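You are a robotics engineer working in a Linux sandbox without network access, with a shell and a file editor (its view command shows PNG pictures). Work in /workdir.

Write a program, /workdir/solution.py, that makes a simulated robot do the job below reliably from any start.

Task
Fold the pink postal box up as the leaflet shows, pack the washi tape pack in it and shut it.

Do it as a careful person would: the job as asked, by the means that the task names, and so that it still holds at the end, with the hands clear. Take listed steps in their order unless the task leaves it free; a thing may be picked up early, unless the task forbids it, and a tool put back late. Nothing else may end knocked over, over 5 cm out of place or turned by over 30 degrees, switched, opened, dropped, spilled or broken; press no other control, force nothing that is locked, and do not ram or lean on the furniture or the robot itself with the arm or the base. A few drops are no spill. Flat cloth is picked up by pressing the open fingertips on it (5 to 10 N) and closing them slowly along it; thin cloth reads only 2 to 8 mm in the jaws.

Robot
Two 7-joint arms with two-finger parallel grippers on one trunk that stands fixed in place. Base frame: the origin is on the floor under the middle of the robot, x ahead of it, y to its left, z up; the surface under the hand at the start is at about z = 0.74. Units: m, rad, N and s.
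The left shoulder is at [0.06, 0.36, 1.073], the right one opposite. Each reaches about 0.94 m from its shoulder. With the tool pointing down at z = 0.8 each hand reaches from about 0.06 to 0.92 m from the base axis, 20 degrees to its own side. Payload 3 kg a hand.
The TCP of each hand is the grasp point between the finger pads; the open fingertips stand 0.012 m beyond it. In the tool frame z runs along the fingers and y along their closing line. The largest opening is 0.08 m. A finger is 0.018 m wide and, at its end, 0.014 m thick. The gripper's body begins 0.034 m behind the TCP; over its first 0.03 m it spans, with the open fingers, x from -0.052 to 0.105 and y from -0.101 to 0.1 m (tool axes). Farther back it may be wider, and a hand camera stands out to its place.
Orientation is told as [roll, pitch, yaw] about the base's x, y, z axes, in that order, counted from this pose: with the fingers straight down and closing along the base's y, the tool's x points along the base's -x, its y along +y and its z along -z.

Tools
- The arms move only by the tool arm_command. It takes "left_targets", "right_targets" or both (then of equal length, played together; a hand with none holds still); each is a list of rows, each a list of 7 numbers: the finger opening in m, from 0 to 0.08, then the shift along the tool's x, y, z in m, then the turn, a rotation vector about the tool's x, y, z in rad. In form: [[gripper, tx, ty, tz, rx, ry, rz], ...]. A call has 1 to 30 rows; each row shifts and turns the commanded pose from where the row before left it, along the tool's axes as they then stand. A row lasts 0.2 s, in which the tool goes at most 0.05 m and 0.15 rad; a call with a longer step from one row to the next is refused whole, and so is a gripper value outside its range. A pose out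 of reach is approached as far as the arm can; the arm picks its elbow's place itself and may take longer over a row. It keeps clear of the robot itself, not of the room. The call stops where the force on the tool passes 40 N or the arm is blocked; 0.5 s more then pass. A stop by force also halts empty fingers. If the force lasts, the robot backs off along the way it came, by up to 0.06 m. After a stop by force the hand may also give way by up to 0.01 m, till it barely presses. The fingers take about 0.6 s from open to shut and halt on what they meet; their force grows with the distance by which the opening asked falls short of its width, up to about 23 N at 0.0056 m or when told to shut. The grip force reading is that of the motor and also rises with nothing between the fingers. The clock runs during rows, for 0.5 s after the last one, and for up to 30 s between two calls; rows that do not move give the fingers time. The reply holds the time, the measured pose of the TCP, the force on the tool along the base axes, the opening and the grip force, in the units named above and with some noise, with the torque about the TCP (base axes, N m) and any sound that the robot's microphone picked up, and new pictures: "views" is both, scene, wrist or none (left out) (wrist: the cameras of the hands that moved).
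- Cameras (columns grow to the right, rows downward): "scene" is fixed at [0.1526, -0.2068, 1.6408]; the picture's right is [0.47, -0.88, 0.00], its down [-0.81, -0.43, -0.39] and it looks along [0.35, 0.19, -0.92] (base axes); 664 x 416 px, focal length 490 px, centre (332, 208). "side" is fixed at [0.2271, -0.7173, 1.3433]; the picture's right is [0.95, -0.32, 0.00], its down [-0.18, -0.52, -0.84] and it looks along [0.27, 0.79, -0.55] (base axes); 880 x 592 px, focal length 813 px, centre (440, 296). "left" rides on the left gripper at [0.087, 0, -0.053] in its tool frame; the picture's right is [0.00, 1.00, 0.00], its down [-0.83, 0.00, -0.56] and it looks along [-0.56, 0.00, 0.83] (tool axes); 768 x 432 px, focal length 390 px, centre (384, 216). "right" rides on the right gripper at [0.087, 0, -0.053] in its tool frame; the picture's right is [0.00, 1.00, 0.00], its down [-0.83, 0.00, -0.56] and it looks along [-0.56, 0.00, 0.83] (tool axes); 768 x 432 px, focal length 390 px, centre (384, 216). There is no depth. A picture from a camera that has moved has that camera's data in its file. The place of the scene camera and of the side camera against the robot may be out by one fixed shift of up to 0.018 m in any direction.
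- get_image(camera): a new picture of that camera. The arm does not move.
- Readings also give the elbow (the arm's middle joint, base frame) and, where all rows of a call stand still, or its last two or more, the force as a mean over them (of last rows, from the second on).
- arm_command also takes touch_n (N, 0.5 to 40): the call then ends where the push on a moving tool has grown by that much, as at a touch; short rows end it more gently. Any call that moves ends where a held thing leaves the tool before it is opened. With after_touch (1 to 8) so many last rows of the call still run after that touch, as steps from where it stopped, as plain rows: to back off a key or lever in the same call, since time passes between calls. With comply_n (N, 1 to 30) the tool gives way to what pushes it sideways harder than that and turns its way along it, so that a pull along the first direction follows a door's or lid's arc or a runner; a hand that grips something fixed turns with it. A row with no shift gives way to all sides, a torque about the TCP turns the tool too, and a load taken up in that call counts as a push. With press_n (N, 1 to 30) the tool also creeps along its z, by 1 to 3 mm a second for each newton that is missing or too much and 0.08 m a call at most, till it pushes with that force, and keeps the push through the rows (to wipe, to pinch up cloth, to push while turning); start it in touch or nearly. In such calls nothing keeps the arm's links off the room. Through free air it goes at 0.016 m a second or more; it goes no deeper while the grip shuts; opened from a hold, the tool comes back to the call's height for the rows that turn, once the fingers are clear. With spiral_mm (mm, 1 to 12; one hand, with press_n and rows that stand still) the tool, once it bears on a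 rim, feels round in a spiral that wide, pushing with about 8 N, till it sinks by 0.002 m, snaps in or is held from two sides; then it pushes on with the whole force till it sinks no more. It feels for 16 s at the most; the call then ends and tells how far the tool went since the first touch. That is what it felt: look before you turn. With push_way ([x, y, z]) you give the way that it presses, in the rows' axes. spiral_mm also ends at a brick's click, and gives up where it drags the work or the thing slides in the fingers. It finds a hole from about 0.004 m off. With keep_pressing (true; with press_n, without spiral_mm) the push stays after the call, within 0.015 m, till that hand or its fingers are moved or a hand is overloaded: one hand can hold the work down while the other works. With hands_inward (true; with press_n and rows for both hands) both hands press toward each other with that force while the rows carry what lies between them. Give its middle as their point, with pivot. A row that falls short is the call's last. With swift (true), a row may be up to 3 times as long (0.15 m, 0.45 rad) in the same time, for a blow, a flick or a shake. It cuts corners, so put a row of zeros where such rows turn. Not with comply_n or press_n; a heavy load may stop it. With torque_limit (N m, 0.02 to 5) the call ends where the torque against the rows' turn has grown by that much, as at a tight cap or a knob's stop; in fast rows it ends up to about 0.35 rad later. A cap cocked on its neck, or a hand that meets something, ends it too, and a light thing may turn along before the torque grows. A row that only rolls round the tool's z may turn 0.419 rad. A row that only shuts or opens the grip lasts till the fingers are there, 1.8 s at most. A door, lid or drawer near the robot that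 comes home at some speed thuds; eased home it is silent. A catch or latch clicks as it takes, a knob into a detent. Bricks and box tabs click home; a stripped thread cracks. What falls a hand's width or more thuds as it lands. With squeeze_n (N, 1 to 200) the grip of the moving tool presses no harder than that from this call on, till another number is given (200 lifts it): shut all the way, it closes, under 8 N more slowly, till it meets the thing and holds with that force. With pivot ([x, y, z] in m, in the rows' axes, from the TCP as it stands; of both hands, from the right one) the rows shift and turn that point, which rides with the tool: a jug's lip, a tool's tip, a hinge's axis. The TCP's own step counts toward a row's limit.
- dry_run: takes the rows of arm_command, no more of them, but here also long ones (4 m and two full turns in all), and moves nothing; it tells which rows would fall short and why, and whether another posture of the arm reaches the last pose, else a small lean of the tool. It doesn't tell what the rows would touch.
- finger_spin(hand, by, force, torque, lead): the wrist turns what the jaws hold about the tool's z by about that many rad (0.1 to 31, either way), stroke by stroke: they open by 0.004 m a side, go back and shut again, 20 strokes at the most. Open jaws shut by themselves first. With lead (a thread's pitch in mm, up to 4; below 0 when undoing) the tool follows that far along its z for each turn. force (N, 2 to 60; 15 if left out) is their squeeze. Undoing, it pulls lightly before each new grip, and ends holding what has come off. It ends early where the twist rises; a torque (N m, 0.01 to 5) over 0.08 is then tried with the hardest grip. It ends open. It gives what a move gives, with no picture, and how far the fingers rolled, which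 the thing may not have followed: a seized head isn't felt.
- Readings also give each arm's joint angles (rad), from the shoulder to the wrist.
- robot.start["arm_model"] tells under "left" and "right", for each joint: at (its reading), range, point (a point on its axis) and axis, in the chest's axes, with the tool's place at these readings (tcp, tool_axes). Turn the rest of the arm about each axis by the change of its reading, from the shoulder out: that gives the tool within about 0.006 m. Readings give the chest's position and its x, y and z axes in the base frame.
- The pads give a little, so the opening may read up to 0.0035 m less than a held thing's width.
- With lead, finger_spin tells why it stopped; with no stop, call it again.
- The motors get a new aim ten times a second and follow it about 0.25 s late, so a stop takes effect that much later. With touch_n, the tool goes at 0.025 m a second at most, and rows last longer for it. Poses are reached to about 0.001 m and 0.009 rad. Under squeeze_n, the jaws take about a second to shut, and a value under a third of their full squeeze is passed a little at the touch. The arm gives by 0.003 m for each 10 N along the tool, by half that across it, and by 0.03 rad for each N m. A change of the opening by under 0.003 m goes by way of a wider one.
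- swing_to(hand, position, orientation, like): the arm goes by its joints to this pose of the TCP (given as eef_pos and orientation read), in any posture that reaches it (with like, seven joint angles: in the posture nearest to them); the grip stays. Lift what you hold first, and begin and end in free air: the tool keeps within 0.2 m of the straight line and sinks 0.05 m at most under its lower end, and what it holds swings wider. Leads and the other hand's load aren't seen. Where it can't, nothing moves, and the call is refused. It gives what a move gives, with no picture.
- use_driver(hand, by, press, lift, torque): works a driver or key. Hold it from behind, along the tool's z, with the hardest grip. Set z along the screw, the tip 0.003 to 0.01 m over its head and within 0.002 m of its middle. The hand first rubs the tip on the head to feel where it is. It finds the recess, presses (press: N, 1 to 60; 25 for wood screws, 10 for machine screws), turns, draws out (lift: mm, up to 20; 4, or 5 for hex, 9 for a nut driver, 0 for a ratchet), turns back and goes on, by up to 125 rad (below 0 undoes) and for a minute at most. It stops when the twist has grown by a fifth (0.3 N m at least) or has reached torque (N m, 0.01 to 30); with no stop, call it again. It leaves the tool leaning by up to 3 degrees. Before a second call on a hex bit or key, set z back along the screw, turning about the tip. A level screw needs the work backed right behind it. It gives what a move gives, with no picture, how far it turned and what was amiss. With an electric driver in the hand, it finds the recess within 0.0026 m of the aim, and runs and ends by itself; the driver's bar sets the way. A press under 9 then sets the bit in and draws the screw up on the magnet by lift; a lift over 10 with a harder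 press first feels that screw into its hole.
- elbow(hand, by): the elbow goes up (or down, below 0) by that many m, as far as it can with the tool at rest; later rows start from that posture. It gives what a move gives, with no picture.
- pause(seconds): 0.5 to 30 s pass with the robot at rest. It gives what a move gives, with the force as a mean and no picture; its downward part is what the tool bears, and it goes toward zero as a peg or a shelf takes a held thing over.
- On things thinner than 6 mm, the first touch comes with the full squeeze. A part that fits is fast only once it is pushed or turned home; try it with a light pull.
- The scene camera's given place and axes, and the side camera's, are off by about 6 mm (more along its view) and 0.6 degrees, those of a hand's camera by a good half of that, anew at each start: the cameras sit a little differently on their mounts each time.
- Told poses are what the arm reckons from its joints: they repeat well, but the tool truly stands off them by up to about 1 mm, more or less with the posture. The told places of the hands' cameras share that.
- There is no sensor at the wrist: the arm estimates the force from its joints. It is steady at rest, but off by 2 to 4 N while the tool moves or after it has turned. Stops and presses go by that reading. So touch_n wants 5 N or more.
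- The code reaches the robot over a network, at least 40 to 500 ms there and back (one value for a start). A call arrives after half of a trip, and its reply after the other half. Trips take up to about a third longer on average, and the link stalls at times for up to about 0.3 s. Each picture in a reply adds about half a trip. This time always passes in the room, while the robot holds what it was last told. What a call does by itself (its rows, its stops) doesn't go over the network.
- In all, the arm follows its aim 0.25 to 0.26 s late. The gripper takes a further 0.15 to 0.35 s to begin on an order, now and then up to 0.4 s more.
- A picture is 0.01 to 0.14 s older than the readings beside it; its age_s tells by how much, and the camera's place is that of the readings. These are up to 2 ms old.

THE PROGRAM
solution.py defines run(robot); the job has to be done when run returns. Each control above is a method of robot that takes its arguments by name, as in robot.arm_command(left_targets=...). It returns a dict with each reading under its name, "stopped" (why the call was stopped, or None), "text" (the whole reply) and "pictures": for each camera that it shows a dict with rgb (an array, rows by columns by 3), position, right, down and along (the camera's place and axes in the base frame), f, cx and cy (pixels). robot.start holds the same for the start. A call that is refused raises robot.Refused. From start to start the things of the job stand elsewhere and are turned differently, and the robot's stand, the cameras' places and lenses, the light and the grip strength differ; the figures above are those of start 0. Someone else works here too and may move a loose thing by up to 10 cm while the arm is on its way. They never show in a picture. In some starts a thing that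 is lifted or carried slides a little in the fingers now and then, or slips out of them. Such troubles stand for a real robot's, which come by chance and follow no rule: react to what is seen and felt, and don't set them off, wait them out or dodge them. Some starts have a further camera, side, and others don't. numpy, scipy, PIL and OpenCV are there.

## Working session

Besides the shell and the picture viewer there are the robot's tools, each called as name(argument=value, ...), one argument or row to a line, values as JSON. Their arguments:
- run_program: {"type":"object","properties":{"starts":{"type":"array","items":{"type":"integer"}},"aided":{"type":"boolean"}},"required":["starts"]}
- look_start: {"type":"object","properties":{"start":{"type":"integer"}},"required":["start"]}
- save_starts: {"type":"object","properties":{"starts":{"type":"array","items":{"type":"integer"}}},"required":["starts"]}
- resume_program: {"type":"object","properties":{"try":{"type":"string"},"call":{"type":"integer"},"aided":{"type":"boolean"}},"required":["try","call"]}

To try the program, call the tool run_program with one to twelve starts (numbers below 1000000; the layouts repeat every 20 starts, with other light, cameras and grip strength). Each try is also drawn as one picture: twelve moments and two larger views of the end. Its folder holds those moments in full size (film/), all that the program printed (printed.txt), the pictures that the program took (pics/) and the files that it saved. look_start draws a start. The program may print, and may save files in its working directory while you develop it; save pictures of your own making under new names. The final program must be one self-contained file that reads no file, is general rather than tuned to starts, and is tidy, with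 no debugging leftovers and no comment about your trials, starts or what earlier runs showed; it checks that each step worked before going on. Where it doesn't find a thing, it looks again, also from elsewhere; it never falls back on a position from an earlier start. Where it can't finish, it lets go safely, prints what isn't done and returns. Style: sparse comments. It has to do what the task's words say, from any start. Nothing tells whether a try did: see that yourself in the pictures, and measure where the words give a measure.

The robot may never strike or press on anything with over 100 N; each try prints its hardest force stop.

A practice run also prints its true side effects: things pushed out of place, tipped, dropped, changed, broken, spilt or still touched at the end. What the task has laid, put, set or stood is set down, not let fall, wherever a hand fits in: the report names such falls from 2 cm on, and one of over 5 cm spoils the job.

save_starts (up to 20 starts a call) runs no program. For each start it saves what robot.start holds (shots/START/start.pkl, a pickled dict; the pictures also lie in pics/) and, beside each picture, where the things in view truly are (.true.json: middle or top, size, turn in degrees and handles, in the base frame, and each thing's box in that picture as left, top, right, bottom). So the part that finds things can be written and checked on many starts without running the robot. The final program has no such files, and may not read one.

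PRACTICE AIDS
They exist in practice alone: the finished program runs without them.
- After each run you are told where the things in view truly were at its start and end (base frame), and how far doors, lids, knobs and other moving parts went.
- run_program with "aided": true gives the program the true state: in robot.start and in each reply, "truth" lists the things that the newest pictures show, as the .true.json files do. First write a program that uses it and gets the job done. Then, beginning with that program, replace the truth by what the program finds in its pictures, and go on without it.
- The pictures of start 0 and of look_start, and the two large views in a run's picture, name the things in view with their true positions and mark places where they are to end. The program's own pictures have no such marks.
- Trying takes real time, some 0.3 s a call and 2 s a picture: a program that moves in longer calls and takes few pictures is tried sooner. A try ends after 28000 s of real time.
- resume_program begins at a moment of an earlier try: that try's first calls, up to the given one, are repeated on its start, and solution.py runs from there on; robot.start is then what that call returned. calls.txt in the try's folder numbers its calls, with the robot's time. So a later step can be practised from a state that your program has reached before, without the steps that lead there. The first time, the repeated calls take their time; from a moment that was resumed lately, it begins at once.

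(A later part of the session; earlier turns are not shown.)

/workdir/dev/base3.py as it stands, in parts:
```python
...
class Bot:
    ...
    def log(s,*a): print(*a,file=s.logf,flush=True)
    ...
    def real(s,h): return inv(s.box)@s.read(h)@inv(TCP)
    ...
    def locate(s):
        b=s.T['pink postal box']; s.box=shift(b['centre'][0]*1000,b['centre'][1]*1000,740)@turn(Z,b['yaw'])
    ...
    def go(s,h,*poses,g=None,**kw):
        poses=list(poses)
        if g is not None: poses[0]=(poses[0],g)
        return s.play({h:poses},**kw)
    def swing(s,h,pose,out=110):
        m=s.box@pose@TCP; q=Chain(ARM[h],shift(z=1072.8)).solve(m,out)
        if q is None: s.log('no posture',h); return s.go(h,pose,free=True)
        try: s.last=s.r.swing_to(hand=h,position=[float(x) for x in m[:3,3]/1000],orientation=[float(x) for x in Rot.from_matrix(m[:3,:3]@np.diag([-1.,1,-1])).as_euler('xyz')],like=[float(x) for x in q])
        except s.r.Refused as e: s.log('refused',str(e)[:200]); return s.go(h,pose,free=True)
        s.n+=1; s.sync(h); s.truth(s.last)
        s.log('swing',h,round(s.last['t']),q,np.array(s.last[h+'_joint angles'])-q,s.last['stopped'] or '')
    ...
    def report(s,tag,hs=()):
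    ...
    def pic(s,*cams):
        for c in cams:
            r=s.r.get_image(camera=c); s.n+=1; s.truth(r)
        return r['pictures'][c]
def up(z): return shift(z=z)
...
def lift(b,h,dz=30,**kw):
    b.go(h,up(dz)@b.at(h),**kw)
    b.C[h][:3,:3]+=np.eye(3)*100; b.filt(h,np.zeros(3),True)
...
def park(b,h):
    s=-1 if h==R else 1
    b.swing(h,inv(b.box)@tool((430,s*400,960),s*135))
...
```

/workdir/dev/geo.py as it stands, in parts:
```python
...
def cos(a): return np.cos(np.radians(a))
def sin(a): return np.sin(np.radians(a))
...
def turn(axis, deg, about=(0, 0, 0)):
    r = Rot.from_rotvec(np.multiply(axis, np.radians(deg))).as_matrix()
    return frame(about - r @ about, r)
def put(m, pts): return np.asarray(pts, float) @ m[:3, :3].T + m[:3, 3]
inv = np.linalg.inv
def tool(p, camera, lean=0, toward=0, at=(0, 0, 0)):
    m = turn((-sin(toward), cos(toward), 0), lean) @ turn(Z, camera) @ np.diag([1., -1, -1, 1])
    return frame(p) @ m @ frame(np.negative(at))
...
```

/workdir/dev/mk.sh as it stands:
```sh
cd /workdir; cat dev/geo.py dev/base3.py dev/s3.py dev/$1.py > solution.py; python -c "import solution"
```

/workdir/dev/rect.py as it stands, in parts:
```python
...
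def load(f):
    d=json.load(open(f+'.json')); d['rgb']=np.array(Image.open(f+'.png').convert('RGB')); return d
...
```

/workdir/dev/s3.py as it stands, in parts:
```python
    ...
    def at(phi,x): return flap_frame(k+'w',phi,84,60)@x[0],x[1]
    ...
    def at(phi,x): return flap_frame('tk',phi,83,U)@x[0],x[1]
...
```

View /workdir/start0/pics/000_scene.png

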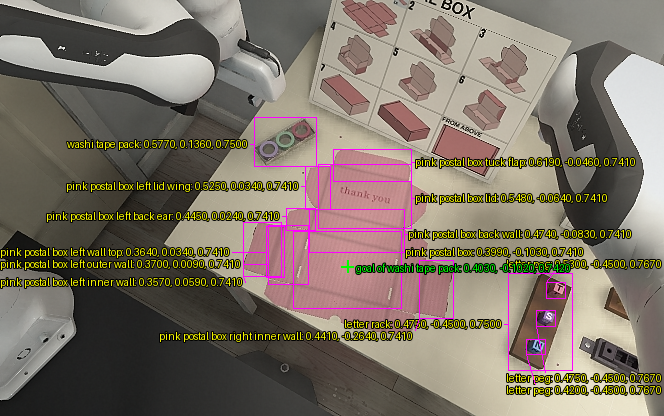

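View /workdir/start0/pics/000_side.png

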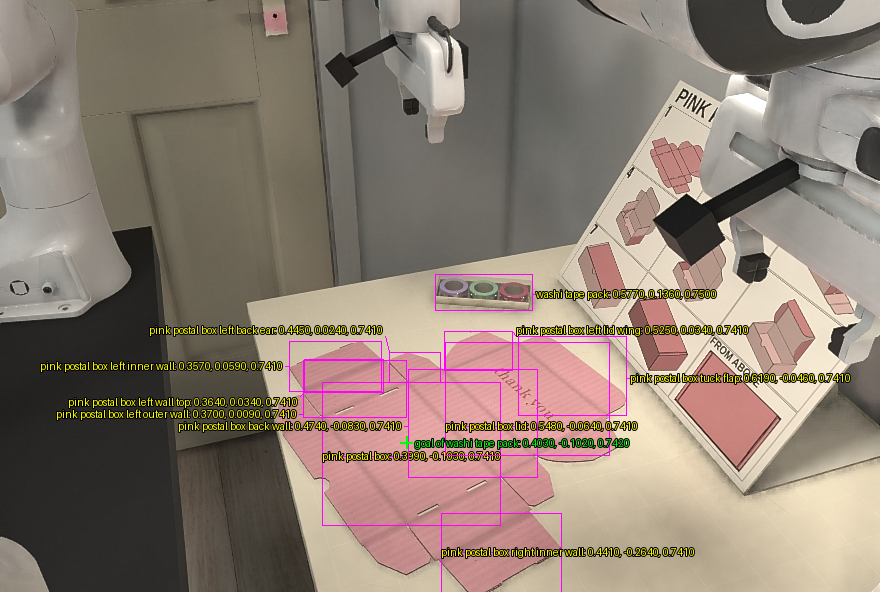

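```bash
cd /workdir; cat dev/sim.py; cat dev/t1.py; cat dev/last.sh; cat dev/sides.py; cat dev/mont.py; cat dev/rect.py
```

```text
"""Rough offline stand-in for the robot: floating hands, elasto-plastic card, kinematic arms."""
import mujoco, sys
sys.path.insert(0,'/workdir/dev')
from geo import *
from scipy.spatial import ConvexHull
def cube(x,y,z): return [(a,b,c) for a in x for b in y for c in z]
def cyl(r,z0,z1): return [(r*cos(a),r*sin(a),z) for a in range(0,360,30) for z in (z0,z1)]
HAND={'body':cube((-22,22),(-100,100),(-46,))+cube((-31,31),(-102,102),(-60,-105)),
      'blk':cube((-52,-25),(-22,22),(-58,-95)),'cam':cube((70,105),(-18,18),(-48,-80)),
      'strut':cube((80,92),(-7,7),(-70,))+cube((25,40),(-7,7),(-118,)),'l7':cyl(46,-105,-200)}
FING=cube((-8.6,8.6),(0,13),(0,))+cube((-10.5,10.5),(0,26.4),(-42,-52))
def seg(a,b,c,d):
    t=np.linspace(0,1,12)[:,None]; return np.linalg.norm((a+(b-a)*t)[:,None]-(c+(d-c)*t)[None],axis=2).min()
class Arm:
    def __init__(s,m):
        s.q0=np.array(m['at']); s.q=s.q0.copy(); s.lim=np.array(m['range']); o=np.array([0,0,1072.8])
        s.pt=np.array(m['point'])*1000+o; s.ax=np.array(m['axis']); s.ax/=np.linalg.norm(s.ax,axis=1)[:,None]
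        s.T0=frame(np.array(m['tcp'])*1000+o,Rot.from_matrix(np.array(m['tool_axes']).T).as_matrix())
    def fk(s,q):
        Rs=Rot.from_rotvec(s.ax*(q-s.q0)[:,None]).as_matrix(); T=np.eye(4); P=[]; A=[]
        for i in range(7):
            P.append(put(T,s.pt[i])); A.append(T[:3,:3]@s.ax[i]); T=T@frame(s.pt[i]-Rs[i]@s.pt[i],Rs[i])
        return T@s.T0,np.array(P),np.array(A)
    def ik(s,goal):
        for it in range(25):
            T,P,A=s.fk(s.q); e=np.r_[(goal[:3,3]-T[:3,3])/1000,Rot.from_matrix(goal[:3,:3]@T[:3,:3].T).as_rotvec()*.3]
            if np.abs(e).max()<2e-4: break
            J=np.r_[np.cross(A,T[:3,3]-P).T/1000,A.T*.3]
            dq=J.T@np.linalg.solve(J@J.T+1e-4*np.eye(6),e)
            blocked=((s.q+dq<s.lim[:,0])|(s.q+dq>s.lim[:,1]))
            if blocked.any() and it%2: J[:,blocked]=0; dq=J.T@np.linalg.solve(J@J.T+1e-4*np.eye(6),e)
            s.q=np.clip(s.q+np.clip(dq,-.2,.2),*s.lim.T)
        return np.linalg.norm(e)*1000
    def caps(s):
        T,P,A=s.fk(s.q); z=T[:3,2]
        return [(P[0]-Z*330,P[0],75),(P[0],P[2],65),(P[2],P[3],65),(P[3],P[4],60),(P[4],P[6]-107*z,55),(P[6]-150*z,P[6]-20*z,48),(P[4]-np.sign(P[0,1])*A[5]*75,P[4]-np.sign(P[0,1])*A[5]*65+(P[3]-P[4])*.35,50)]
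class Refused(Exception): pass
class Sim:
    Refused=Refused
    def __init__(s,box=(360,-100,-90),ang={},pack=(578,98,55,10),start=16,k=100,mu=.5,hands=None,latched=(),leaf=660,fmu=.9):
        st=pickle.load(open(f'/workdir/shots/{start}/start.pkl','rb'))
        s.arm={h:Arm(st['arm_model'][h]) for h in (L,R)}; s.meshes={}
        def geom(name,pts,extra=''):
            s.meshes[name]=np.array(pts,float); return f'<geom name="{name}" type="mesh" mesh="{name}" {extra}/>'
        f=lambda v:' '.join(f'{x:.6g}' for x in np.ravel(v))
        s.len={}
        def body(n):
            par,at,ax,pts=PANELS[n]; pts=np.array(pts)
            area=abs(np.sum(pts[:,0]*np.roll(pts[:,1],1)-pts[:,1]*np.roll(pts[:,0],1)))/2
            o=f'<body name="{n}">'
            if par is None: o+='<freejoint/>'
            else:
                l=np.ptp(pts[:,0 if ax[0] else 1])/177; s.len[n]=l
                o+=f'<joint name="{n}" pos="{f(np.array(at)/1000)}" axis="{f(ax)}" stiffness="{k/13*l*.0573}" frictionloss="{k*l*.00007}" damping="{l*.004}" armature="2e-5" solimpfriction=".999 .999 .001" solreffriction=".004 1"/>'
            o+=geom(n,[(a,b,z) for a,b in pts for z in (.1,1.9)],f'mass="{max(area*5.3e-7,.0005)}" contype="1" conaffinity="15"')
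            return o+''.join(body(c) for c in PANELS if PANELS[c][0]==n)+'</body>'
        w=body('base')+'<body name="pack"><freejoint/>'+geom('pack',cube((-62,62),(-22,22),(-10,10)),'mass=".04" contype="1" conaffinity="15"')+'</body>'
        eq=act=''
        for h,ct in ((L,2),(R,4)):
            c=f'contype="{ct}" conaffinity="{15-ct}"'
            w+=f'<body name="{h}" gravcomp="1"><freejoint/><inertial pos="0 0 0" mass="4" diaginertia=".05 .05 .05"/>'+''.join(geom(h[0].upper()+n,p,c) for n,p in HAND.items())
            for sg,n in ((1,'p'),(-1,'m')):
                w+=f'<body name="{h}{n}" gravcomp="1"><joint name="{h}{n}" type="slide" axis="0 {sg} 0" range="0 .04" damping="300" armature="1"/>'+geom(h[0].upper()+'f'+n,np.array(FING)*(1,sg,1),c+' mass=".02" friction="%s"'%fmu)+'</body>'
                act+=f'<position joint="{h}{n}" kp="8200" forcerange="-23 23"/>'
            w+='</body>'; eq+=f'<joint joint1="{h}p" joint2="{h}m" solref=".004 1" solimp=".99 .99 .001"/>'
        for q in 'lr': eq+=''.join(f'<joint name="{q}{n}" joint1="{q}{n}" polycoef="1.5708 0 0 0 0" solref=".01 1" solimp=".999 .999 .001" active="false"/>' for n in ('O','T','I','fe','be'))
        eq+='<joint name="lockF" joint1="F" polycoef="1.5708 0 0 0 0" solref=".01 1" solimp=".999 .999 .001" active="%s"/>'%str(len(latched)==2).lower()
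        xml=f'''<mujoco><option timestep=".001" cone="elliptic" impratio="10" integrator="implicitfast"><flag multiccd="enable"/></option>
<default><geom friction="{mu}" solref=".004 1" solimp=".99 .999 .0005"/></default>
<asset>{''.join(f'<mesh name="{n}" vertex="{f(p/1000)}"/>' for n,p in s.meshes.items())}</asset>
<worldbody><geom name="table" type="plane" size="2 2 .1" pos="0 0 .74" contype="8" conaffinity="7"/>{w}</worldbody><equality>{eq}</equality><actuator>{act}</actuator></mujoco>'''
        s.m=m=mujoco.MjModel.from_xml_string(xml); s.d=d=mujoco.MjData(m)
        s.names=list(s.len); s.adr=np.array([m.joint(n).qposadr[0] for n in s.names])
        s.jid=[m.joint(n).id for n in s.names]; s.My=k*np.array([s.len[n] for n in s.names]); s.peak=np.array([13+abs(np.ravel(ang.get(n,0))[-1])/.6 for n in s.names])
        s.place('base',shift(box[0],box[1],740)@turn(Z,box[2])); s.place('pack',shift(pack[0],pack[1],740+pack[3])@turn(Z,pack[2]))
        for n,a in ang.items():
            a=a if isinstance(a,tuple) else (a,a*.95); i=m.joint(n).qposadr[0]; d.qpos[i]=np.radians(a[0]); m.qpos_spring[i]=np.radians(a[1])
        for q,sg in (('l',-1),('r',1)):
            i=m.equality(q+'O').id; d.eq_active[i:i+5]=q in latched
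        s.aim={}; s.g={}; s.keep={}; s.sq={L:23,R:23}; s.leaf=leaf
        for h in (L,R):
            a=s.arm[h]; T=a.T0
            if hands and h in hands:
                D=inv(T)@hands[h]@shift(z=-TIP); r=Rot.from_matrix(D[:3,:3]).as_rotvec()
                for t in np.linspace(0,1,20): a.ik(T@frame(D[:3,3]*t,Rot.from_rotvec(r*t).as_matrix()))
                T=T@D
            s.aim[h]=T; s.g[h]=.08; s.place(h,T@shift(z=TIP)); d.joint(h+'p').qpos=d.joint(h+'m').qpos=.04
        s.bid={h:m.body(h).id for h in (L,R)}; s.dof={h:m.body(h).dofadr[0] for h in (L,R)}
        s.gname=[m.geom(i).name for i in range(m.ngeom)]; s.shots=[]
        mujoco.mj_forward(m,d); s.notes={}; s.run(s.aim,.2); s.start=s.reply()
    def place(s,n,T):
        a=s.m.jnt_qposadr[s.m.body(n).jntadr[0]]; s.d.qpos[a:a+7]=[*T[:3,3]/1000,*np.roll(Rot.from_matrix(T[:3,:3]).as_quat(),1)]
    def pose(s,n): b=s.d.body(n); return frame(b.xpos*1000,b.xmat.reshape(3,3))
    def run(s,to,dt):
        m,d=s.m,s.d; N=int(dt/.005); tr={}; ts=np.arange(1,N+1)/N; e=np.zeros(3); f6=np.zeros(6)
        for h in (L,R):
            a=s.aim[h]; b=to.get(h,a); r=Rot.from_matrix(a[:3,:3])*Rot.from_rotvec(Rot.from_matrix(a[:3,:3].T@b[:3,:3]).as_rotvec()*ts[:,None])
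            p=(a[:3,3]+(b[:3,3]-a[:3,3])*ts[:,None]+r.apply([0,0,TIP]))/1000
            tr[h]=(p,np.roll(r.as_quat(),1,axis=1),(p[-1]-p[0])/dt*N/(N-1),Rot.from_matrix(a[:3,:3].T@b[:3,:3]).as_rotvec()/dt)
        d.ctrl[:]=np.repeat([s.g[h]/2 if s.g[h]>0 else -.003 for h in (L,R)],2)
        m.actuator_forcerange[:,0]=np.repeat([-min(23,s.sq[h]) for h in (L,R)],2)
        for i in range(N):
            for h,(p,q,v,w) in tr.items():
                b=s.bid[h]; k=s.dof[h]; mujoco.mju_subQuat(e,q[i],d.xquat[b])
                d.qfrc_applied[k:k+3]=4500*(p[i]-d.xpos[b])+250*(v-d.qvel[k:k+3])
                d.qfrc_applied[k+3:k+6]=60*e+3*(w-d.qvel[k+3:k+6])
            mujoco.mj_step(m,d,5)
            if i%4: continue
            th=np.degrees(d.qpos[s.adr]); t0=np.degrees(m.qpos_spring[s.adr])
            s.peak=np.maximum(s.peak,abs(th)); gap=13+.43*(s.peak-13); m.jnt_stiffness[s.jid]=s.My/gap*.0573
            rev=np.minimum(gap,36); t0=np.clip(t0+(th-t0)*.02/90,th-np.where(t0>=0,gap,rev),th+np.where(t0<=0,gap,rev)); m.qpos_spring[s.adr]=np.radians(t0)
            for q,sg in (('l',-1),('r',1)):
                j=m.equality(q+'O').id
                if not d.eq_active[j] and th[s.names.index(q+'O')]>80 and np.linalg.norm(put(s.pose(q+'I'),(sg*190.8,0,1))-put(s.pose('base'),(sg*85.9,0,2)))<2.5 and th[s.names.index(q+'T')]>84: d.eq_active[j:j+3]=1; s.notes['sound click '+q]=0
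            s.F={L:np.zeros(3),R:np.zeros(3)}
            for j in range(d.ncon):
                c=d.contact[j]; a,b=s.gname[c.geom1],s.gname[c.geom2]
                for x,y,sg in ((a,b,-1),(b,a,1)):
                    if x[0] in 'LR':
                        mujoco.mj_contactForce(m,d,j,f6); s.F[L if x[0]=='L' else R]+=sg*c.frame.reshape(3,3).T@f6[:3]
                        key=(x[:2] if x[1]=='f' else x.upper())+':'+y; s.notes[key]=max(s.notes.get(key,0),f6[0])
        s.aim.update(to)
    def reply(s,stopped=None):
        r={'t':s.d.time,'stopped':stopped,'pictures':{c:None for c in ('scene','side',L,R)}}
        for h in (L,R):
            T=s.pose(h)@shift(z=-TIP); r[h+'_eef_pos']=T[:3,3]/1000; r[h+'_orientation']=Rot.from_matrix(T[:3,:3]@np.diag([-1.,1,-1])).as_euler('xyz')
            r[h+'_force']=s.F[h]; r[h+'_grip_width']=2*s.d.joint(h+'p').qpos[0]; r[h+'_finger_force']=-s.d.actuator_force[0 if h==L else 2]; r[h+'_joint angles']=s.arm[h].q
        tr=[]
        for n,name,z in (('base','pink postal box',1),('pack','washi tape pack',0)):
            T=s.pose(n); tr.append({'name':name,'centre':put(T,(0,0,z))/1000,'yaw':atan(T[1,0],T[0,0]),'tilt':round(np.degrees(np.arccos(min(1,T[2,2]))))})
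        r['truth']=tr; r['angles']=dict(zip(s.names,np.degrees(s.d.qpos[s.adr])))
        r['text']='t:'+(f'\n{stopped}' if stopped else '')+''.join('\n'+k for k in s.notes if 'sound' in k)
        r['notes']={k:v for k,v in s.notes.items() if 'sound' not in k}; s.notes={}
        return r
    def arm_command(s,left_targets=None,right_targets=None,press_n=None,push_way=None,squeeze_n=None,touch_n=None,**kw):
        W={h:x for h,x in ((L,left_targets),(R,right_targets)) if x}
        for h in W:
            if squeeze_n: s.sq[h]=squeeze_n
        for rows in zip(*W.values()):
            to={}; dt=.2
            for h,row in zip(W,rows):
                to[h]=s.aim[h]@frame(np.array(row[1:4])*1000,Rot.from_rotvec(row[4:]).as_matrix())
                if row[0]!=s.g[h] and np.abs(row[1:]).max()<1e-6: dt=.8
                s.g[h]=row[0]
                if press_n:
                    way=s.aim[h][:3,:3]@(push_way or Z); to[h]=frame(way*np.clip((press_n+s.F[h]@way)/5,-2,2))@to[h]
                e=s.arm[h].ik(to[h]); a=s.arm[h]; mg=np.minimum(a.q-a.lim[:,0],a.lim[:,1]-a.q)
                if e>1: s.notes[h[0].upper()+'REACH']=max(e,s.notes.get(h[0].upper()+'REACH',0))
                if mg.min()<.1: s.notes[f'{h[0].upper()}JOINT{mg.argmin()+1}']=mg.min()
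            A,B=s.arm[L].caps(),s.arm[R].caps(); gap=min(seg(a[0],a[1],b[0],b[1])-a[2]-b[2] for a in A[2:] for b in B[2:])
            if gap<25: s.notes['ARMGAP']=min(gap,s.notes.get('ARMGAP',99))
            s.run(to,dt)
            for h in (L,R):
                if np.linalg.norm(s.F[h])>40 or (touch_n and h in W and np.linalg.norm(s.F[h])>touch_n):
                    s.aim={k:s.pose(k)@shift(z=-TIP) for k in (L,R)}; s.run({},.3)
                    return s.reply(f'stopped {h}: '+('touch' if touch_n else 'force limit'))
        if press_n and not kw.get('keep_pressing'):
            for h in W: s.aim[h]=s.pose(h)@shift(z=-TIP)
        s.run({},.3); return s.reply()
    def swing_to(s,hand,position,orientation,like):
        T=frame(np.array(position)*1000,Rot.from_euler('xyz',orientation).as_matrix()@np.diag([-1.,1,-1])); s.arm[hand].q=np.array(like)
        s.run({hand:T},1.5); s.run({},.3); return s.reply()
    def pause(s,seconds):
        s.run({},.3); th=s.d.qpos[s.adr]; s.m.qpos_spring[s.adr]+=(th-s.m.qpos_spring[s.adr])*seconds/90; s.d.time+=seconds; return s.reply()
    def get_image(s,camera):
        if camera=='side': s.shots.append(s.draw())
        return s.reply()
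    def draw(s,size=300):
        c=put(s.pose('base'),(0,40,60)); out=[]
        for az,el in ((-80,12),(-160,35)):
            al=-np.array([cos(az)*cos(el),sin(az)*cos(el),sin(el)]); rt=np.cross(al,Z); rt/=np.linalg.norm(rt); M=np.array([rt,np.cross(al,rt),al])
            im=np.full((size,size*4//3,3),235,np.uint8); zb=np.full(im.shape[:2],1e9); yy,xx=np.mgrid[:size,:size*4//3]
            for n,p in s.meshes.items():
                P=(put(s.pose(s.m.body(s.m.geom(n).bodyid[0]).name),p)-c)@M.T*size/330+(size*2/3,size/2,0); H=ConvexHull(P)
                col=np.array((90,140,230) if n[0]=='L' else (90,200,120) if n[0]=='R' else (200,200,60) if n=='pack' else (245,140,150))
                for t,e in zip(H.simplices,H.equations):
                    if e[2]>-1e-3: continue
                    mk=cv2.fillConvexPoly(np.zeros(zb.shape,np.uint8),np.int32(P[t,:2]*16),1,shift=4)>0
                    z=np.clip(-(e[0]*xx+e[1]*yy+e[3])/e[2],P[t,2].min(),P[t,2].max()); mk&=z<zb; zb[mk]=z[mk]
                    im[mk]=col*(.6+.4*(e[:3]@M@[-.3,-.5,.8]))
            out.append(im)
        return np.vstack(out)
    def save(s,name='s'):
        if s.shots: cv2.imwrite(f'/workdir/pics/{name}.png',np.hstack(s.shots[-5:])[...,::-1])
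import os,sys,time; sys.path[:0]=['/workdir','/workdir/dev']; os.makedirs('/tmp/w',exist_ok=True); os.chdir('/tmp/w')
from sim import *
import solution
s=Sim(**eval("dict("+sys.argv[1]+")"))
t=time.time(); solution.run(s); s.save(); print(open('log.txt').read(),time.time()-t)
cd /workdir; date +%T; for d in $(ls -d runs/*/ | tail -${1:-1}); do echo == $d $(ls $d/pics | grep -v json | grep -v ^000 | tr '\n' ' '); cat $d/log.txt | tail -${2:-200}; done
import cv2,numpy as np,glob,sys
d=sorted(glob.glob('/workdir/runs/*/'))[-1]
f=sorted(glob.glob(d+'pics/*_side.png'))[-int(sys.argv[1]):]
cv2.imwrite('/workdir/pics/m.png',np.hstack([cv2.imread(x)[190:510,180:500] for x in f]))
import sys
from PIL import Image, ImageDraw
def mont(files,out,cols=2,rot=False,scale=1.0):
    ims=[Image.open(f).convert('RGB') for f in files]
    ims=[im.rotate(180) if rot and ('left' in f or 'right' in f) else im for im,f in zip(ims,files)]
    ims=[im.resize((int(im.width*scale),int(im.height*scale))) for im in ims]
    w=max(i.width for i in ims);h=max(i.height for i in ims)
    W=Image.new('RGB',(w*cols,h*((len(ims)+cols-1)//cols)))
    for i,im in enumerate(ims):
        ImageDraw.Draw(im).text((3,3),files[i].split('/')[-1],fill=(255,255,0))
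        W.paste(im,((i%cols)*w,(i//cols)*h))
    W.save(out)
if __name__=='__main__':
    mont(sys.argv[4:],'/workdir/pics/'+sys.argv[1]+'.png',int(sys.argv[2]),True,float(sys.argv[3]))
import numpy as np, json, cv2
from PIL import Image
def load(f):
    d=json.load(open(f+'.json')); d['rgb']=np.array(Image.open(f+'.png').convert('RGB')); return d
def proj(c,P):
    d=P-np.array(c['position']); z=d@np.array(c['along'])
    return np.stack([c['cx']+c['f']*(d@np.array(c['right']))/z, c['cy']+c['f']*(d@np.array(c['down']))/z],-1)
def rect(c,o,u,v,ur,vr,s,grid=10):
    U,V=np.meshgrid(np.arange(ur[0],ur[1],1/s),np.arange(vr[1],vr[0],-1/s))
    P=np.array(o)+U[...,None]*np.array(u)/1000+V[...,None]*np.array(v)/1000
    px=proj(c,P).astype(np.float32)-.5
    im=cv2.remap(c['rgb'],px[...,0],px[...,1],cv2.INTER_CUBIC)
    ov=im.copy()
    if grid:
      for a in range(-1000,1000,grid):
        cv2.line(ov,(int((a-ur[0])*s),0),(int((a-ur[0])*s),9999),(0,255,255) if a%(5*grid) else (0,0,255),1)
        cv2.line(ov,(0,int((vr[1]-a)*s)),(9999,int((vr[1]-a)*s)),(0,255,255) if a%(5*grid) else (0,0,255),1)
      im=cv2.addWeighted(im,.7,ov,.3,0)
      for a in range(-1000,1000,grid*2):
        cv2.putText(im,str(a),(int((a-ur[0])*s),12),0,.4,(255,255,0)); cv2.putText(im,str(a),(0,int((vr[1]-a)*s)),0,.4,(255,255,0))
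    return im
```

```bash
cd /workdir; for d in runs/*/; do if grep -q flick $d/log.txt 2>/dev/null; then echo == $d; grep -E "press|flick|back " $d/log.txt | head -7 | cut -c1-170; fi; done | tail -90; cat runs/052*/log.txt | cut -c1-220
```

```text
== runs/019_start10/
[8] press r[10. 28.7 7.9] e[-0.1 0.6 -2.6] F[ 3.1 -4.6 19.2] g79.6 |box[0. 0. 1.] -102/0
[20] flick l[-44.7 -93. 34. ] e[ 0.3 -4.1 1.1] F[ -1.1 -11.1 5.3] g39.5 |box[-1. 4. 1.] -103/0 F=42
[22] back l[ -45.2 -118.1 32.8] e[-0.2 0.4 0.3] F[2.1 0.1 0.5] g40.1 |box[-1. 4. 1.] -103/0 F=16
[41] back l[-44.3 -93.5 15.3] e[ 0.7 -0.2 -0.1] F[ 0.9 1.2 -0.2] g40.1 |box[0. 0. 1.] -103/0 F=53
[52] back l[-44.7 -93.1 15.4] e[0.3 0.2 0. ] F[ 0.6 0.4 -0.6] g40.1 |box[0. 0. 1.] -103/0 F=62
[63] back l[-44.8 -93.7 14.9] e[ 0.2 -0.3 -0.5] F[-0.3 -0.9 1.6] g40.1 |box[ 0. -1. 1.] -103/0 F=74
[78] back l[-45. -93.7 14.5] e[ 0. -0.3 -0.9] F[ 0.9 0.7 -1.3] g40.1 |box[0. 0. 1.] -103/0 F=85 lfe=-11 rfe=-11
== runs/020_start16/
[6] press r[168.9 -0.2 4.4] e[-0.3 -0.3 -2.7] F[-0.6 0.5 9.4] g66.0 |box[0. 0. 1.] -94/0
[18] flick l[ -0.8 -92.8 32.9] e[-0.8 -3.2 -0.8] F[-2.7 -6.2 -1.4] g39.6 |box[ 7. 20. 35.] -100/14 F=8 B=-1 RT=7 RI=7
[19] back l[ -0.4 -119.5 33.2] e[-0.2 -0.4 0.4] F[ 0.6 -0.6 -0.4] g39.9 |box[ 2. 19. 1.] -100/0 rbe=1
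[27] flick l[ 0.5 -89.5 34.5] e[ 0.4 -0. 0.8] F[ 0. -2.3 -2.1] g39.9 |box[ 2. 17. 1.] -104/0 rbe=1
[28] back l[ 0.6 -119. 32.8] e[ 0.4 -0.3 0.3] F[-0.7 0.5 -3.6] g39.9 |box[ 2. 17. 1.] -104/0 rbe=1
[35] flick l[ -0.4 -91.9 32.8] e[-0.3 -2.3 -0.9] F[-1.5 -7.1 -3.2] g39.6 |box[ 7. 20. 34.] -111/14 F=8 B=-1 rbe=1 RT=6 RI=7
[36] back l[ 0.7 -119.2 33. ] e[ 0.5 -0.4 0.4] F[ 1.4 1.4 -1.5] g39.9 |box[ 3. 20. 1.] -111/0 rfe=1 rbe=1
== runs/021_start16/
[10] press r[ 9.4 30.4 7.7] e[-0.8 -0.5 -2.8] F[-0.2 -6.6 15.1] g80.1 |box[0. 0. 1.] -94/0
[21] flick l[-40.2 -89.7 34. ] e[-0.2 -0.2 0.3] F[ 1.1 -1.4 -1.7] g30.4 |box[-1. 3. 1.] -95/0 F=14
[22] back l[ -40. -118.8 32.3] e[ 0.1 -0.1 -0.1] F[-1.1 -0.9 -1.2] g30.4 |box[-1. 3. 1.] -95/0 F=14
[39] press l[-169.2 -0.2 4.2] e[ 0.3 -0.2 -3. ] F[-0.7 -4.3 12.7] g66.1 |box[0. 0. 1.] -95/0 F=77
[51] flick r[ -0.3 183.2 147.5] e[-0.2 -1.1 0.8] F[-0.5 0.3 -0.6] g39.9 |box[ 0. -3. 2.] -96/0 F=77 B=-1 lbe=1 LO=-1 lid=4
[52] back r[ -0.1 222.3 173.9] e[-0.1 -0.1 0.6] F[-0.4 0.4 0.8] g39.9 |box[ 0. -3. 2.] -96/0 F=77 B=-1 lbe=1 LO=-1 lid=4
[70] flick r[ 0.1 185.3 146.4] e[ 0.1 0.9 -0.3] F[ 0.2 0.5 -0.4] g39.9 |box[-1. -1. 3.] -96/0 F=77 B=31 lbe=1 LO=-1 lid=24 tk=4
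== runs/022_start16/
[9] press r[ 9.9 31.3 7.5] e[-0.2 0.4 -2.8] F[ 1.5 -3.3 14.1] g79.7 |box[0. 0. 1.] -94/0
[20] flick l[-40.1 -89.7 33.9] e[-0.1 -0.2 0.2] F[ 1.1 -0.8 0. ] g30.4 |box[-1. 3. 1.] -95/0 F=6
[22] back l[ -39.7 -118.8 32.6] e[ 0.1 -0.1 0.1] F[ 0.4 0.6 -0.4] g30.4 |box[-1. 3. 1.] -95/0 F=6
[28] flick l[-40.7 -91.5 34. ] e[-0.6 -2. 0.3] F[-1.9 -7. -2. ] g30.6 |box[-0. 1. 1.] -95/0 F=52
[30] back l[ -39.8 -118.8 32.6] e[ 0.1 -0.1 0.1] F[ 0. 0. -0.9] g30.4 |box[-0. 1. 1.] -95/0 F=22
[56] press l[-29.6 -15.8 2.1] e[ 0.3 -0.7 -3. ] F[-3.1 -2.9 14.9] g70.7 |box[0. 0. 1.] -95/0 F=86 lfe=-5 rfe=-5
[67] flick r[ -0.6 179.1 141.3] e[-0.6 -0.7 -0. ] F[ 1. -0. 0.6] g39.9 |box[ 1. -2. 1.] -95/0 F=86 lfe=-5 rfe=-5 lid=10
== runs/023_start16/
[4:9] press r[9 31 8] e[-0.6 0.1 -2.7] F[2 -3 14] g79.7 |box[0 0 1] 0/0
[10:19] flick l[-39 -109 1] e[0 0 0] F[-0 -0 -1] g30.4 |box[-0 2 1] 0/0 !!stopped in row 4 (right hand): the force on the tool passed its limit at 40 N (the readings are 
[11:20] back l[-40 -119 32] e[-0.2 -0.3 -0.1] F[1 -0 -1] g30.4 |box[-0 2 1] 0/0
[15:27] flick l[-40 -89 34] e[-0.4 0.1 0.6] F[-0 -2 -2] g30.4 |box[-0 5 1] 0/0
[16:28] back l[-40 -119 33] e[0.3 0 0.4] F[-1 1 -3] g30.4 |box[-0 5 1] 0/0
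[20:35] flick l[-41 -89 34] e[-0.8 0.2 0.2] F[1 -2 -3] g30.4 |box[-0 5 1] 0/0
[21:36] back l[-41 -119 32] e[-0.4 -0.3 -0.2] F[1 1 -1] g30.4 |box[-0 5 1] 0/0
swing right 2 [ 0.6 -0.5 -0.8  2.7 -0.5  0.8 -0.5] [ 0. -0. -0. -0. -0.  0.  0.] 
swing left 4 [ 0.6 -0.5 -0.8  2.7 -0.5  0.8 -0.5] [-0.  0.  0.  0.  0. -0. -0.] 
swing left 8 [-0.1  0.4  1.1  2.4 -0.5  0.6 -0.1] [ 0. -0. -0. -0.  0.  0. -0.] 
[6:11] STOP touch l[-39 -67 4] e[0 0 0] F[-0 -0 2] g80.0 |box[0 1 1] 0/0 !!stopped in row 3 (left hand): the force on the tool changed by as much as was asked; the commanded pose now lies on the row's line
z0 5.669475614953765
[9:14] pushed l[-40 -59 4] e[0.1 -0.2 0.3] F[-1 -1 3] g79.8 |box[0 5 1] 0/0
[11:16] press l[-40 -58 2] e[0 0 0] F[-10 -4 26] g79.2 |box[0 5 1] 0/0
outer z -3.574323927770437 inner -4.029322031939474
[12:18] STOP squeeze l[-40 -57 3] e[0 0 0] F[-0 -1 0] g76.2 |box[0 5 1] 0/0 !!stopped in row 1 (left hand): the force on the tool passed its limit at 40 N (the readings are from after the stop); the commanded
```

```bash
cd /workdir; cat > dev/e53.py <<'EOF'
def pry(b,h,P=20,N=13,U=-28,T=31):
    flip=turn(Z,180*(h==L))
    def down(): return [float(x) for x in -b.aim[h][2,:3]]
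    def E(v,z,t,gap=80): return tool((U,v,z),0,t,90,(0,gap/2,0))@flip
    def show():
        g=b.last[h+'_grip_width']*500; m=b.real(h)@flip
        b.log('   toe',put(m,(0,g,0))[1:],'heel',put(m,(0,-g-13,0))[1:],'tilt %.1f'%np.degrees(np.arcsin(m[2,1])),'ff',b.last[h+'_finger_force'],'Tq %.2f'%(b.box[:3,0]@b.last[h+'_torque']))
    b.swing(h,E(-105,120,-2)); b.go(h,E(-105,30,-2),g=80,free=True); b.pic(h); b.locate(); b.go(h,E(-105,5,-2),free=True); b.go(h,E(-105,3,-2),free=True); show()
    b.go(h,*[b.at(h)]*5,press_n=6,tag='touch'); show()
    z0=put(b.real(h)@flip,(0,40,0))[2]
    b.go(h,E(-104,z0-.6,-2),E(-97.5,z0-.6,-2),v=1.2,tag='pushed'); show()
    b.go(h,*[E(-97.5,z0,0)]*8,press_n=P,keep_pressing=True,tag='press'); show()
    b.go(h,*[b.at(h)]*6,g=0,squeeze_n=N,press_n=P,keep_pressing=True,tag='squeeze'); show()
    d=b.last[h+'_grip_width']*1000+13-47
    def Q(t):
        gap=d*cos(t)+np.sqrt(47**2-(d*sin(t))**2)-13
        return tool((0,0,0),0,t,90,(0,-gap/2-13,0))@flip
    for t0,t1 in ((0,8),(8,18),(18,T)):
        m=b.at(h)@inv(Q(t0))
        b.go(h,*[m@Q(t) for t in np.linspace(t0,t1,6)[1:]],press_n=P,push_way=down(),keep_pressing=True,views='wrist',tag=f't{t1}'); show()
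    b.pic('side')
    b.go(h,up(12)@b.at(h),g=80,squeeze_n=200); lift(b,h,60); b.pic(h); b.report('rest')
def job(b):
    park(b,R); park(b,L); b.pic('scene'); b.locate()
    pry(b,L)
EOF
sh dev/mk.sh e53; python dev/t1.py "box=(359,-101,-94),k=140,fmu=.6" | cut -c1-200; python - <<'EOF'
import pickle
for i in range(20):
    s=pickle.load(open(f'/workdir/shots/{i}/start.pkl','rb')); print(i,list(s['pictures']),end='; ')
EOF
```

```text
0 ['scene', 'right', 'left', 'side']; 1 ['scene', 'right', 'left', 'side']; 2 ['scene', 'right', 'left', 'side']; 3 ['scene', 'right', 'left', 'side']; 4 ['scene', 'right', 'left', 'side']; 5 ['scene', 'right', 'left', 'side']; 6 ['scene', 'right', 'left', 'side']; 7 ['scene', 'right', 'left', 'side']; 8 ['scene', 'right', 'left', 'side']; 9 ['scene', 'right', 'left', 'side']; 10 ['scene', 'right', 'left', 'side']; 11 ['scene', 'right', 'left', 'side']; 12 ['scene', 'right', 'left', 'side']; 13 ['scene', 'right', 'left', 'side']; 14 ['scene', 'right', 'left', 'side']; 15 ['scene', 'right', 'left', 'side']; 16 ['scene', 'right', 'left', 'side']; 17 ['scene', 'right', 'left', 'side']; 18 ['scene', 'right', 'left', 'side']; 19 ['scene', 'right', 'left', 'side']; Traceback (most recent call last):
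  File "/workdir/dev/t1.py", line 5, in <module>
    t=time.time(); solution.run(s); s.save(); print(open('log.txt').read(),time.time()-t)
                   ~~~~~~~~~~~~^^^
  File "/workdir/solution.py", line 218, in run
    try: job(b)
         ~~~^^^
  File "/workdir/solution.py", line 421, in job
    pry(b,L)
    ~~~^^^^^
  File "/workdir/solution.py", line 404, in pry
    b.swing(h,E(-105,120,-2)); b.go(h,E(-105,30,-2),g=80,free=True); b.pic(h); b.locate(); b.go(h,E(-105,5,-2),free=True); b.go(h,E(-105,3,-2),free=True); show()
                                                                                                                                                           ~~~~^^
  File "/workdir/solution.py", line 403, in show
    b.log('   toe',put(m,(0,g,0))[1:],'heel',put(m,(0,-g-13,0))[1:],'tilt %.1f'%np.degrees(np.arcsin(m[2,1])),'ff',b.last[h+'_finger_force'],'Tq %.2f'%(b.box[:3,0]@b.last[h+'_torque']))
                                                                                                                                                                    ~~~~~~^^^^^^^^^^^^^
KeyError: 'left_torque'
```

```bash
cd /workdir; sed -i "s/r\[h+'_force'\]=s.F\[h\];/r[h+'_force']=s.F[h]; r[h+'_torque']=np.zeros(3);/" dev/sim.py;  python dev/t1.py "box=(359,-101,-94),k=140,fmu=.6" | cut -c1-200
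```

```text
swing right 2 [ 0.6 -0.5 -0.8  2.7 -0.5  0.8 -0.5] [0. 0. 0. 0. 0. 0. 0.] 
swing left 4 [ 0.6 -0.5 -0.8  2.7 -0.5  0.8 -0.5] [0. 0. 0. 0. 0. 0. 0.] 
swing left 6 [-0.1  0.4  1.1  2.4 -0.7  0.6 -0.1] [0. 0. 0. 0. 0. 0. 0.] 
   toe [-105.    3.] heel [-12.1   6.2] tilt -2.0 ff -5.474021236295812e-11 Tq 0.00
[9:9] touch l[-28 -65 2] e[0 0 0] F[0 0 0] g80.0 |box[0 0 1] 0/0 {Lf:table=3}
   toe [-104.9    0.4] heel [-12.    3.2] tilt -1.7 ff -4.906783198066478e-05 Tq 0.00
[10:10] pushed l[-28 -58 2] e[-0 -0.3 0.5] F[-0 -1 2] g80.0 |box[0 3 1] -0/0 {Lf:table=7}
   toe [-97.8   0.4] heel [-4.8  3.5] tilt -1.9 ff 0.16194365001996402 Tq 0.00
[11:12] press l[-28 -58 1] e[0 0 0] F[-0 -2 20] g80.0 |box[0 3 1] -0/0 {Lf:table=2 Lf:base=10}
   toe [-97.8   0.7] heel [-4.7  1.9] tilt -0.8 ff 0.1721577449162055 Tq 0.00
[12:14] squeeze l[-28 -58 1] e[0 0 0] F[-0 -5 20] g79.1 |box[0 3 1] -0/0 {Lf:base=10}
   toe [-97.7   0.7] heel [-5.6  1.9] tilt -0.8 ff 13.0 Tq 0.00
[13:16] t8 l[-28 -58 8] e[0 0 0] F[-0 -7 21] g77.5 |box[0 3 1] -0/0 F=15 {Lf:base=10}
   toe [-96.1  12.7] heel [-6.3  1.7] tilt 7.0 ff 13.0 Tq 0.00
[14:17] t18 l[-28 -52 13] e[0 0 0] F[0 0 0] g49.9 |box[0 -1 1] -0/0 F=12 {Lf:base=23}
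   toe [-75.7  20.9] heel [-15.7   1.8] tilt 17.7 ff 13.0 Tq 0.00
[15:18] t31 l[-28 -46 12] e[0 0 0] F[-0 -4 10] g-0.9 |box[0 -4 1] -0/0 {Lf:base=20 LBODY:B=6}
   toe [-46.1  11.8] heel [-35.6   5.7] tilt 30.0 ff 13.0 Tq 0.00
[19:20] rest |box[0 0 1] -0/0 {LBODY:B=1 Lf:base=14}
 2.9074466228485107
```

run_program(
  starts=[4,16],
  aided=true,
)

```text
start 4: the program ran to its end; ended at 18 s after 14 calls; force stops 1, the hardest at 40 N; side effects: post box is still touched; picture: runs/053_start4/film.png
truly, at the start (base frame, m): pink postal box middle [0.369, -0.101, 0.741], turned -89.0 degrees; washi tape pack middle [0.583, 0.094, 0.75], turned 95.0 degrees; pink postal box inside top [0.373, -0.101, 0.742], turned -89.0 degrees; pink postal box left lid wing middle [0.523, 0.002, 0.741], turned to 0.0 degrees (shut 90.0, open 0.0); pink postal box left back ear middle [0.442, 0.012, 0.741], turned to 0.0 degrees (shut 90.0, open 0.0); pink postal box left inner wall middle [0.365, 0.066, 0.741], turned to 0.0 degrees (shut 90.0, open 0.0); pink postal box left wall top middle [0.366, 0.04, 0.741], turned to 0.0 degrees (shut 90.0, open 0.0); pink postal box left outer wall middle [0.366, 0.014, 0.741], turned to 0.0 degrees (shut 90.0, open 0.0); pink postal box right lid wing middle [0.527, -0.198, 0.741], turned to 0.0 degrees (shut 90.0, open 0.0); pink postal box right back ear middle [0.447, -0.211, 0.741], turned to 0.0 degrees (shut 90.0, open 0.0); letter peg middle [0.53, -0.5, 0.767], turned -90.0 degrees; letter peg middle [0.475, -0.5, 0.767], turned -90.0 degrees; pink postal box lid middle [0.523, -0.098, 0.741], turned to -0.0 degrees (shut 90.0, open 0.0); pink postal box tuck flap middle [0.596, -0.096, 0.741],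 turned to -0.0 degrees (shut 90.0, open 0.0); pink postal box right inner wall middle [0.373, -0.268, 0.741], turned to 0.0 degrees (shut 90.0, open 0.0); pink postal box right wall top middle [0.372, -0.242, 0.741], turned to 0.0 degrees (shut 90.0, open 0.0)
truly, at the end (base frame, m): pink postal box middle [0.377, -0.101, 0.741], turned -89.0 degrees; washi tape pack middle [0.583, 0.094, 0.75], turned 95.0 degrees; pink postal box inside top [0.381, -0.101, 0.742], turned -89.0 degrees; pink postal box front wall middle [0.3, -0.102, 0.741], turned to 0.3 degrees (shut 90.0, open 0.0); pink postal box left front ear middle [0.299, 0.009, 0.741], turned to 0.0 degrees (shut 90.0, open 0.0); pink postal box left outer wall middle [0.375, 0.014, 0.741], turned to 0.1 degrees (shut 90.0, open 0.0); pink postal box left wall top middle [0.374, 0.04, 0.741], turned to -0.0 degrees (shut 90.0, open 0.0); pink postal box right front ear middle [0.303, -0.214, 0.741], turned to 0.0 degrees (shut 90.0, open 0.0); pink postal box back wall middle [0.454, -0.1, 0.741], turned to -0.0 degrees (shut 90.0, open 0.0); pink postal box left inner wall middle [0.374, 0.066, 0.741], turned to -0.0 degrees (shut 90.0, open 0.0); pink postal box right outer wall middle [0.379, -0.216, 0.741], turned to 0.2 degrees (shut 90.0, open 0.0); pink postal box left back ear middle [0.451, 0.012, 0.741], turned to 0.0 degrees (shut 90.0, open 0.0); pink postal box right wall top middle [0.379, -0.242, 0.741], turned to -0.0 degrees (shut 90.0, open 0.0); pink postal box right back ear middle [0.455, -0.211, 0.741], turned to 0.2 degrees (shut 90.0, open 0.0); pink postal box right inner wall middle [0.38, -0.268, 0.741], turned to -0.0 degrees (shut 90.0, open 0.0); pink postal box lid middle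 [0.531, -0.098, 0.741], turned to 0.0 degrees (shut 90.0, open 0.0)
truly, parts that move: pink postal box left lid wing turns from 90 (shut) to 0 (open) degrees: 0 at the start, 0 to 0 on the way, 0 at the end; pink postal box left back ear turns from 90 (shut) to 0 (open) degrees: 0 at the start, 0 to 0 on the way, 0 at the end; pink postal box left inner wall turns from 90 (shut) to 0 (open) degrees: 0 at the start, 0 to 0 on the way, -0 at the end; pink postal box left wall top turns from 90 (shut) to 0 (open) degrees: 0 at the start, 0 to 0 on the way, -0 at the end; pink postal box left outer wall turns from 90 (shut) to 0 (open) degrees: 0 at the start, 0 to 0.1 on the way, 0.1 at the end; pink postal box right lid wing turns from 90 (shut) to 0 (open) degrees: 0 at the start, 0 to 0 on the way, 0 at the end; pink postal box right back ear turns from 90 (shut) to 0 (open) degrees: 0 at the start, 0 to 0.2 on the way, 0.2 at the end; pink postal box lid turns from 90 (shut) to 0 (open) degrees: -0 at the start, -0 to -0 on the way, 0 at the end

start 16: the program ran to its end; ended at 32 s after 19 calls; force stops 0; side effects: none; picture: runs/053_start16/film.png
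truly, at the start (base frame, m): pink postal box middle [0.359, -0.101, 0.741], turned -94.0 degrees; washi tape pack middle [0.578, 0.098, 0.75], turned 55.0 degrees; pink postal box inside top [0.363, -0.101, 0.742], turned -94.0 degrees; pink postal box right back ear middle [0.427, -0.218, 0.741], turned to 0.0 degrees (shut 90.0, open 0.0); pink postal box right lid wing middle [0.507, -0.212, 0.741], turned to 0.0 degrees (shut 90.0, open 0.0); leaflet middle [0.784, -0.115, 0.873], turned -90.0 degrees; pink postal box right inner wall middle [0.347, -0.267, 0.741], turned to 0.0 degrees (shut 90.0, open 0.0); pink postal box right wall top middle [0.349, -0.242, 0.741], turned to 0.0 degrees (shut 90.0, open 0.0); letter peg middle [0.475, -0.5, 0.767], turned -90.0 degrees; pink postal box left lid wing middle [0.522, -0.013, 0.741], turned to 0.0 degrees (shut 90.0, open 0.0); pink postal box right outer wall middle [0.351, -0.215, 0.741], turned to 0.0 degrees (shut 90.0, open 0.0); letter peg middle [0.42, -0.5, 0.767], turned -90.0 degrees; letter peg middle [0.53, -0.5, 0.767], turned -90.0 degrees; letter rack middle [0.475, -0.5, 0.75], turned -90.0 degrees; pink postal box lid middle [0.513, -0.112, 0.741], turned to -0.0 degrees (shut 90.0, open 0.0); pink postal box back wall middle [0.437, -0.106, 0.741], turned to -0.0 degrees (shut 90.0, open 0.0)
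truly, at the end (base frame, m): pink postal box middle [0.376, -0.102, 0.741], turned -95.0 degrees; washi tape pack middle [0.578, 0.098, 0.75], turned 55.0 degrees; pink postal box inside top [0.38, -0.103, 0.742], turned -95.0 degrees; pink postal box front wall middle [0.302, -0.095, 0.752], turned to 27.5 degrees (shut 90.0, open 0.0); pink postal box left front ear middle [0.314, 0.016, 0.751], turned to 0.0 degrees (shut 90.0, open 0.0); pink postal box left outer wall middle [0.387, 0.012, 0.741], turned to 0.0 degrees (shut 90.0, open 0.0); pink postal box left wall top middle [0.39, 0.038, 0.741], turned to 0.0 degrees (shut 90.0, open 0.0); pink postal box right front ear middle [0.293, -0.206, 0.751], turned to 0.0 degrees (shut 90.0, open 0.0); pink postal box back wall middle [0.454, -0.109, 0.741], turned to -0.0 degrees (shut 90.0, open 0.0); pink postal box left inner wall middle [0.392, 0.064, 0.741], turned to 0.0 degrees (shut 90.0, open 0.0); pink postal box right outer wall middle [0.366, -0.217, 0.741], turned to 0.0 degrees (shut 90.0, open 0.0); pink postal box left back ear middle [0.462, 0.002, 0.741], turned to 0.0 degrees (shut 90.0, open 0.0); pink postal box right wall top middle [0.363, -0.243, 0.741], turned to -0.0 degrees (shut 90.0, open 0.0); pink postal box right back ear middle [0.442, -0.22, 0.741], turned to 0.2 degrees (shut 90.0, open 0.0); pink postal box right inner wall middle [0.361, -0.269, 0.741], turned to -0.0 degrees (shut 90.0, open 0.0); letter peg middle [0.475, -0.5, 0.767], turned -90.0 degrees
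truly, parts that move: pink postal box right back ear turns from 90 (shut) to 0 (open) degrees: 0 at the start, 0 to 0.2 on the way, 0.2 at the end; pink postal box right lid wing turns from 90 (shut) to 0 (open) degrees: 0 at the start, 0 to 0 on the way, 0 at the end; pink postal box right inner wall turns from 90 (shut) to 0 (open) degrees: 0 at the start, 0 to 0 on the way, -0 at the end; pink postal box right wall top turns from 90 (shut) to 0 (open) degrees: 0 at the start, 0 to 0 on the way, -0 at the end; pink postal box left lid wing turns from 90 (shut) to 0 (open) degrees: 0 at the start, 0 to 0 on the way, 0 at the end; pink postal box right outer wall turns from 90 (shut) to 0 (open) degrees: 0 at the start, 0 to 0 on the way, 0 at the end; pink postal box lid turns from 90 (shut) to 0 (open) degrees: -0 at the start, -0 to -0 on the way, 0 at the end; pink postal box back wall turns from 90 (shut) to 0 (open) degrees: -0 at the start, -0 to -0 on the way, -0 at the end
```

```bash
cd /workdir; sh dev/last.sh 2 | grep -v ^swing | cut -c1-200
```

```text
02:25:02
== runs/053_start16/ 003_scene.png 006_left.png 016_left.png 017_left.png 018_left.png 020_side.png 023_left.png
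   toe [-104.9    3. ] heel [-11.8   5.8] tilt -1.7 ff 0.1 Tq 0.26
[9:13] touch l[-28 -64 1] e[0 0 0] F[-1 -4 4] g79.9 |box[0 0 1] 0/0
   toe [-104.    -0.7] heel [-11.2   2.6] tilt -2.1 ff 0.0 Tq 0.41
[10:15] pushed l[-28 -58 0] e[0.3 -0.3 0.3] F[2 -5 3] g79.7 |box[-0 4 1] 0/0
   toe [-97.7  -1.3] heel [-5.1  2.6] tilt -2.4 ff 0.0 Tq 0.64
[11:17] press l[-27 -57 1] e[0 0 0] F[-5 -8 20] g79.4 |box[-0 4 1] 0/0
   toe [-97.2  -0.7] heel [-4.8  2.1] tilt -1.7 ff 0.1 Tq 1.32
[12:24] squeeze l[-27 -57 1] e[0 0 0] F[-5 -8 19] g78.9 |box[1 4 1] 0/0
   toe [-96.6  -0.4] heel [-4.8  2.4] tilt -1.7 ff 10.5 Tq 1.33
[13:26] t8 l[-27 -57 6] e[0 0 0] F[-4 -7 23] g78.0 |box[1 4 1] 0/0 F=13
   toe [-95.3  10.6] heel [-4.8  1. ] tilt 6.0 ff 12.1 Tq 1.55
[14:27] t18 l[-27 -53 15] e[0 0 0] F[-8 -11 31] g75.0 |box[1 4 1] 0/0 F=32
   toe [-89.3  25.1] heel [-4.8  0.7] tilt 16.1 ff 12.3 Tq 1.50
[15:29] t31 l[-27 -44 25] e[0 0 0] F[-4 -9 31] g65.8 |box[1 5 1] 0/0 F=61
   toe [-72.7  42. ] heel [-4.8  2. ] tilt 30.5 ff 10.1 Tq 0.57
[19:32] rest |box[-0 17 1] -1/0 F=28
== runs/053_start4/ 003_scene.png 007_left.png 015_side.png 016_scene.png
   toe [-105.     3.1] heel [-12.1   6.6] tilt -2.1 ff 0.0 Tq -0.21
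[9:13] touch l[-27 -64 -0] e[0 0 0] F[3 1 5] g79.8 |box[0 0 1] 0/0
   toe [-104.1   -1.9] heel [-11.4   2.3] tilt -2.6 ff 0.0 Tq 0.16
[10:15] pushed l[-28 -58 0] e[0.4 -0.9 1.4] F[1 -3 7] g79.4 |box[0 4 1] 0/0
   toe [-98.1  -1.2] heel [-5.7  2.3] tilt -2.1 ff 0.1 Tq 0.24
[11:17] press l[-27 -58 1] e[0 0 0] F[-3 -5 20] g79.0 |box[0 4 1] 0/0
   toe [-97.5  -0.2] heel [-5.5  1.7] tilt -1.2 ff 0.1 Tq 0.70
[12:18] STOP squeeze l[-27 -57 1] e[0 0 0] F[2 2 -2] g75.2 |box[0 7 1] 0/0 !!stopped in row 1 (left hand): the force on the tool passed its limit at 40 N (the readings are from after the stop); the co
```

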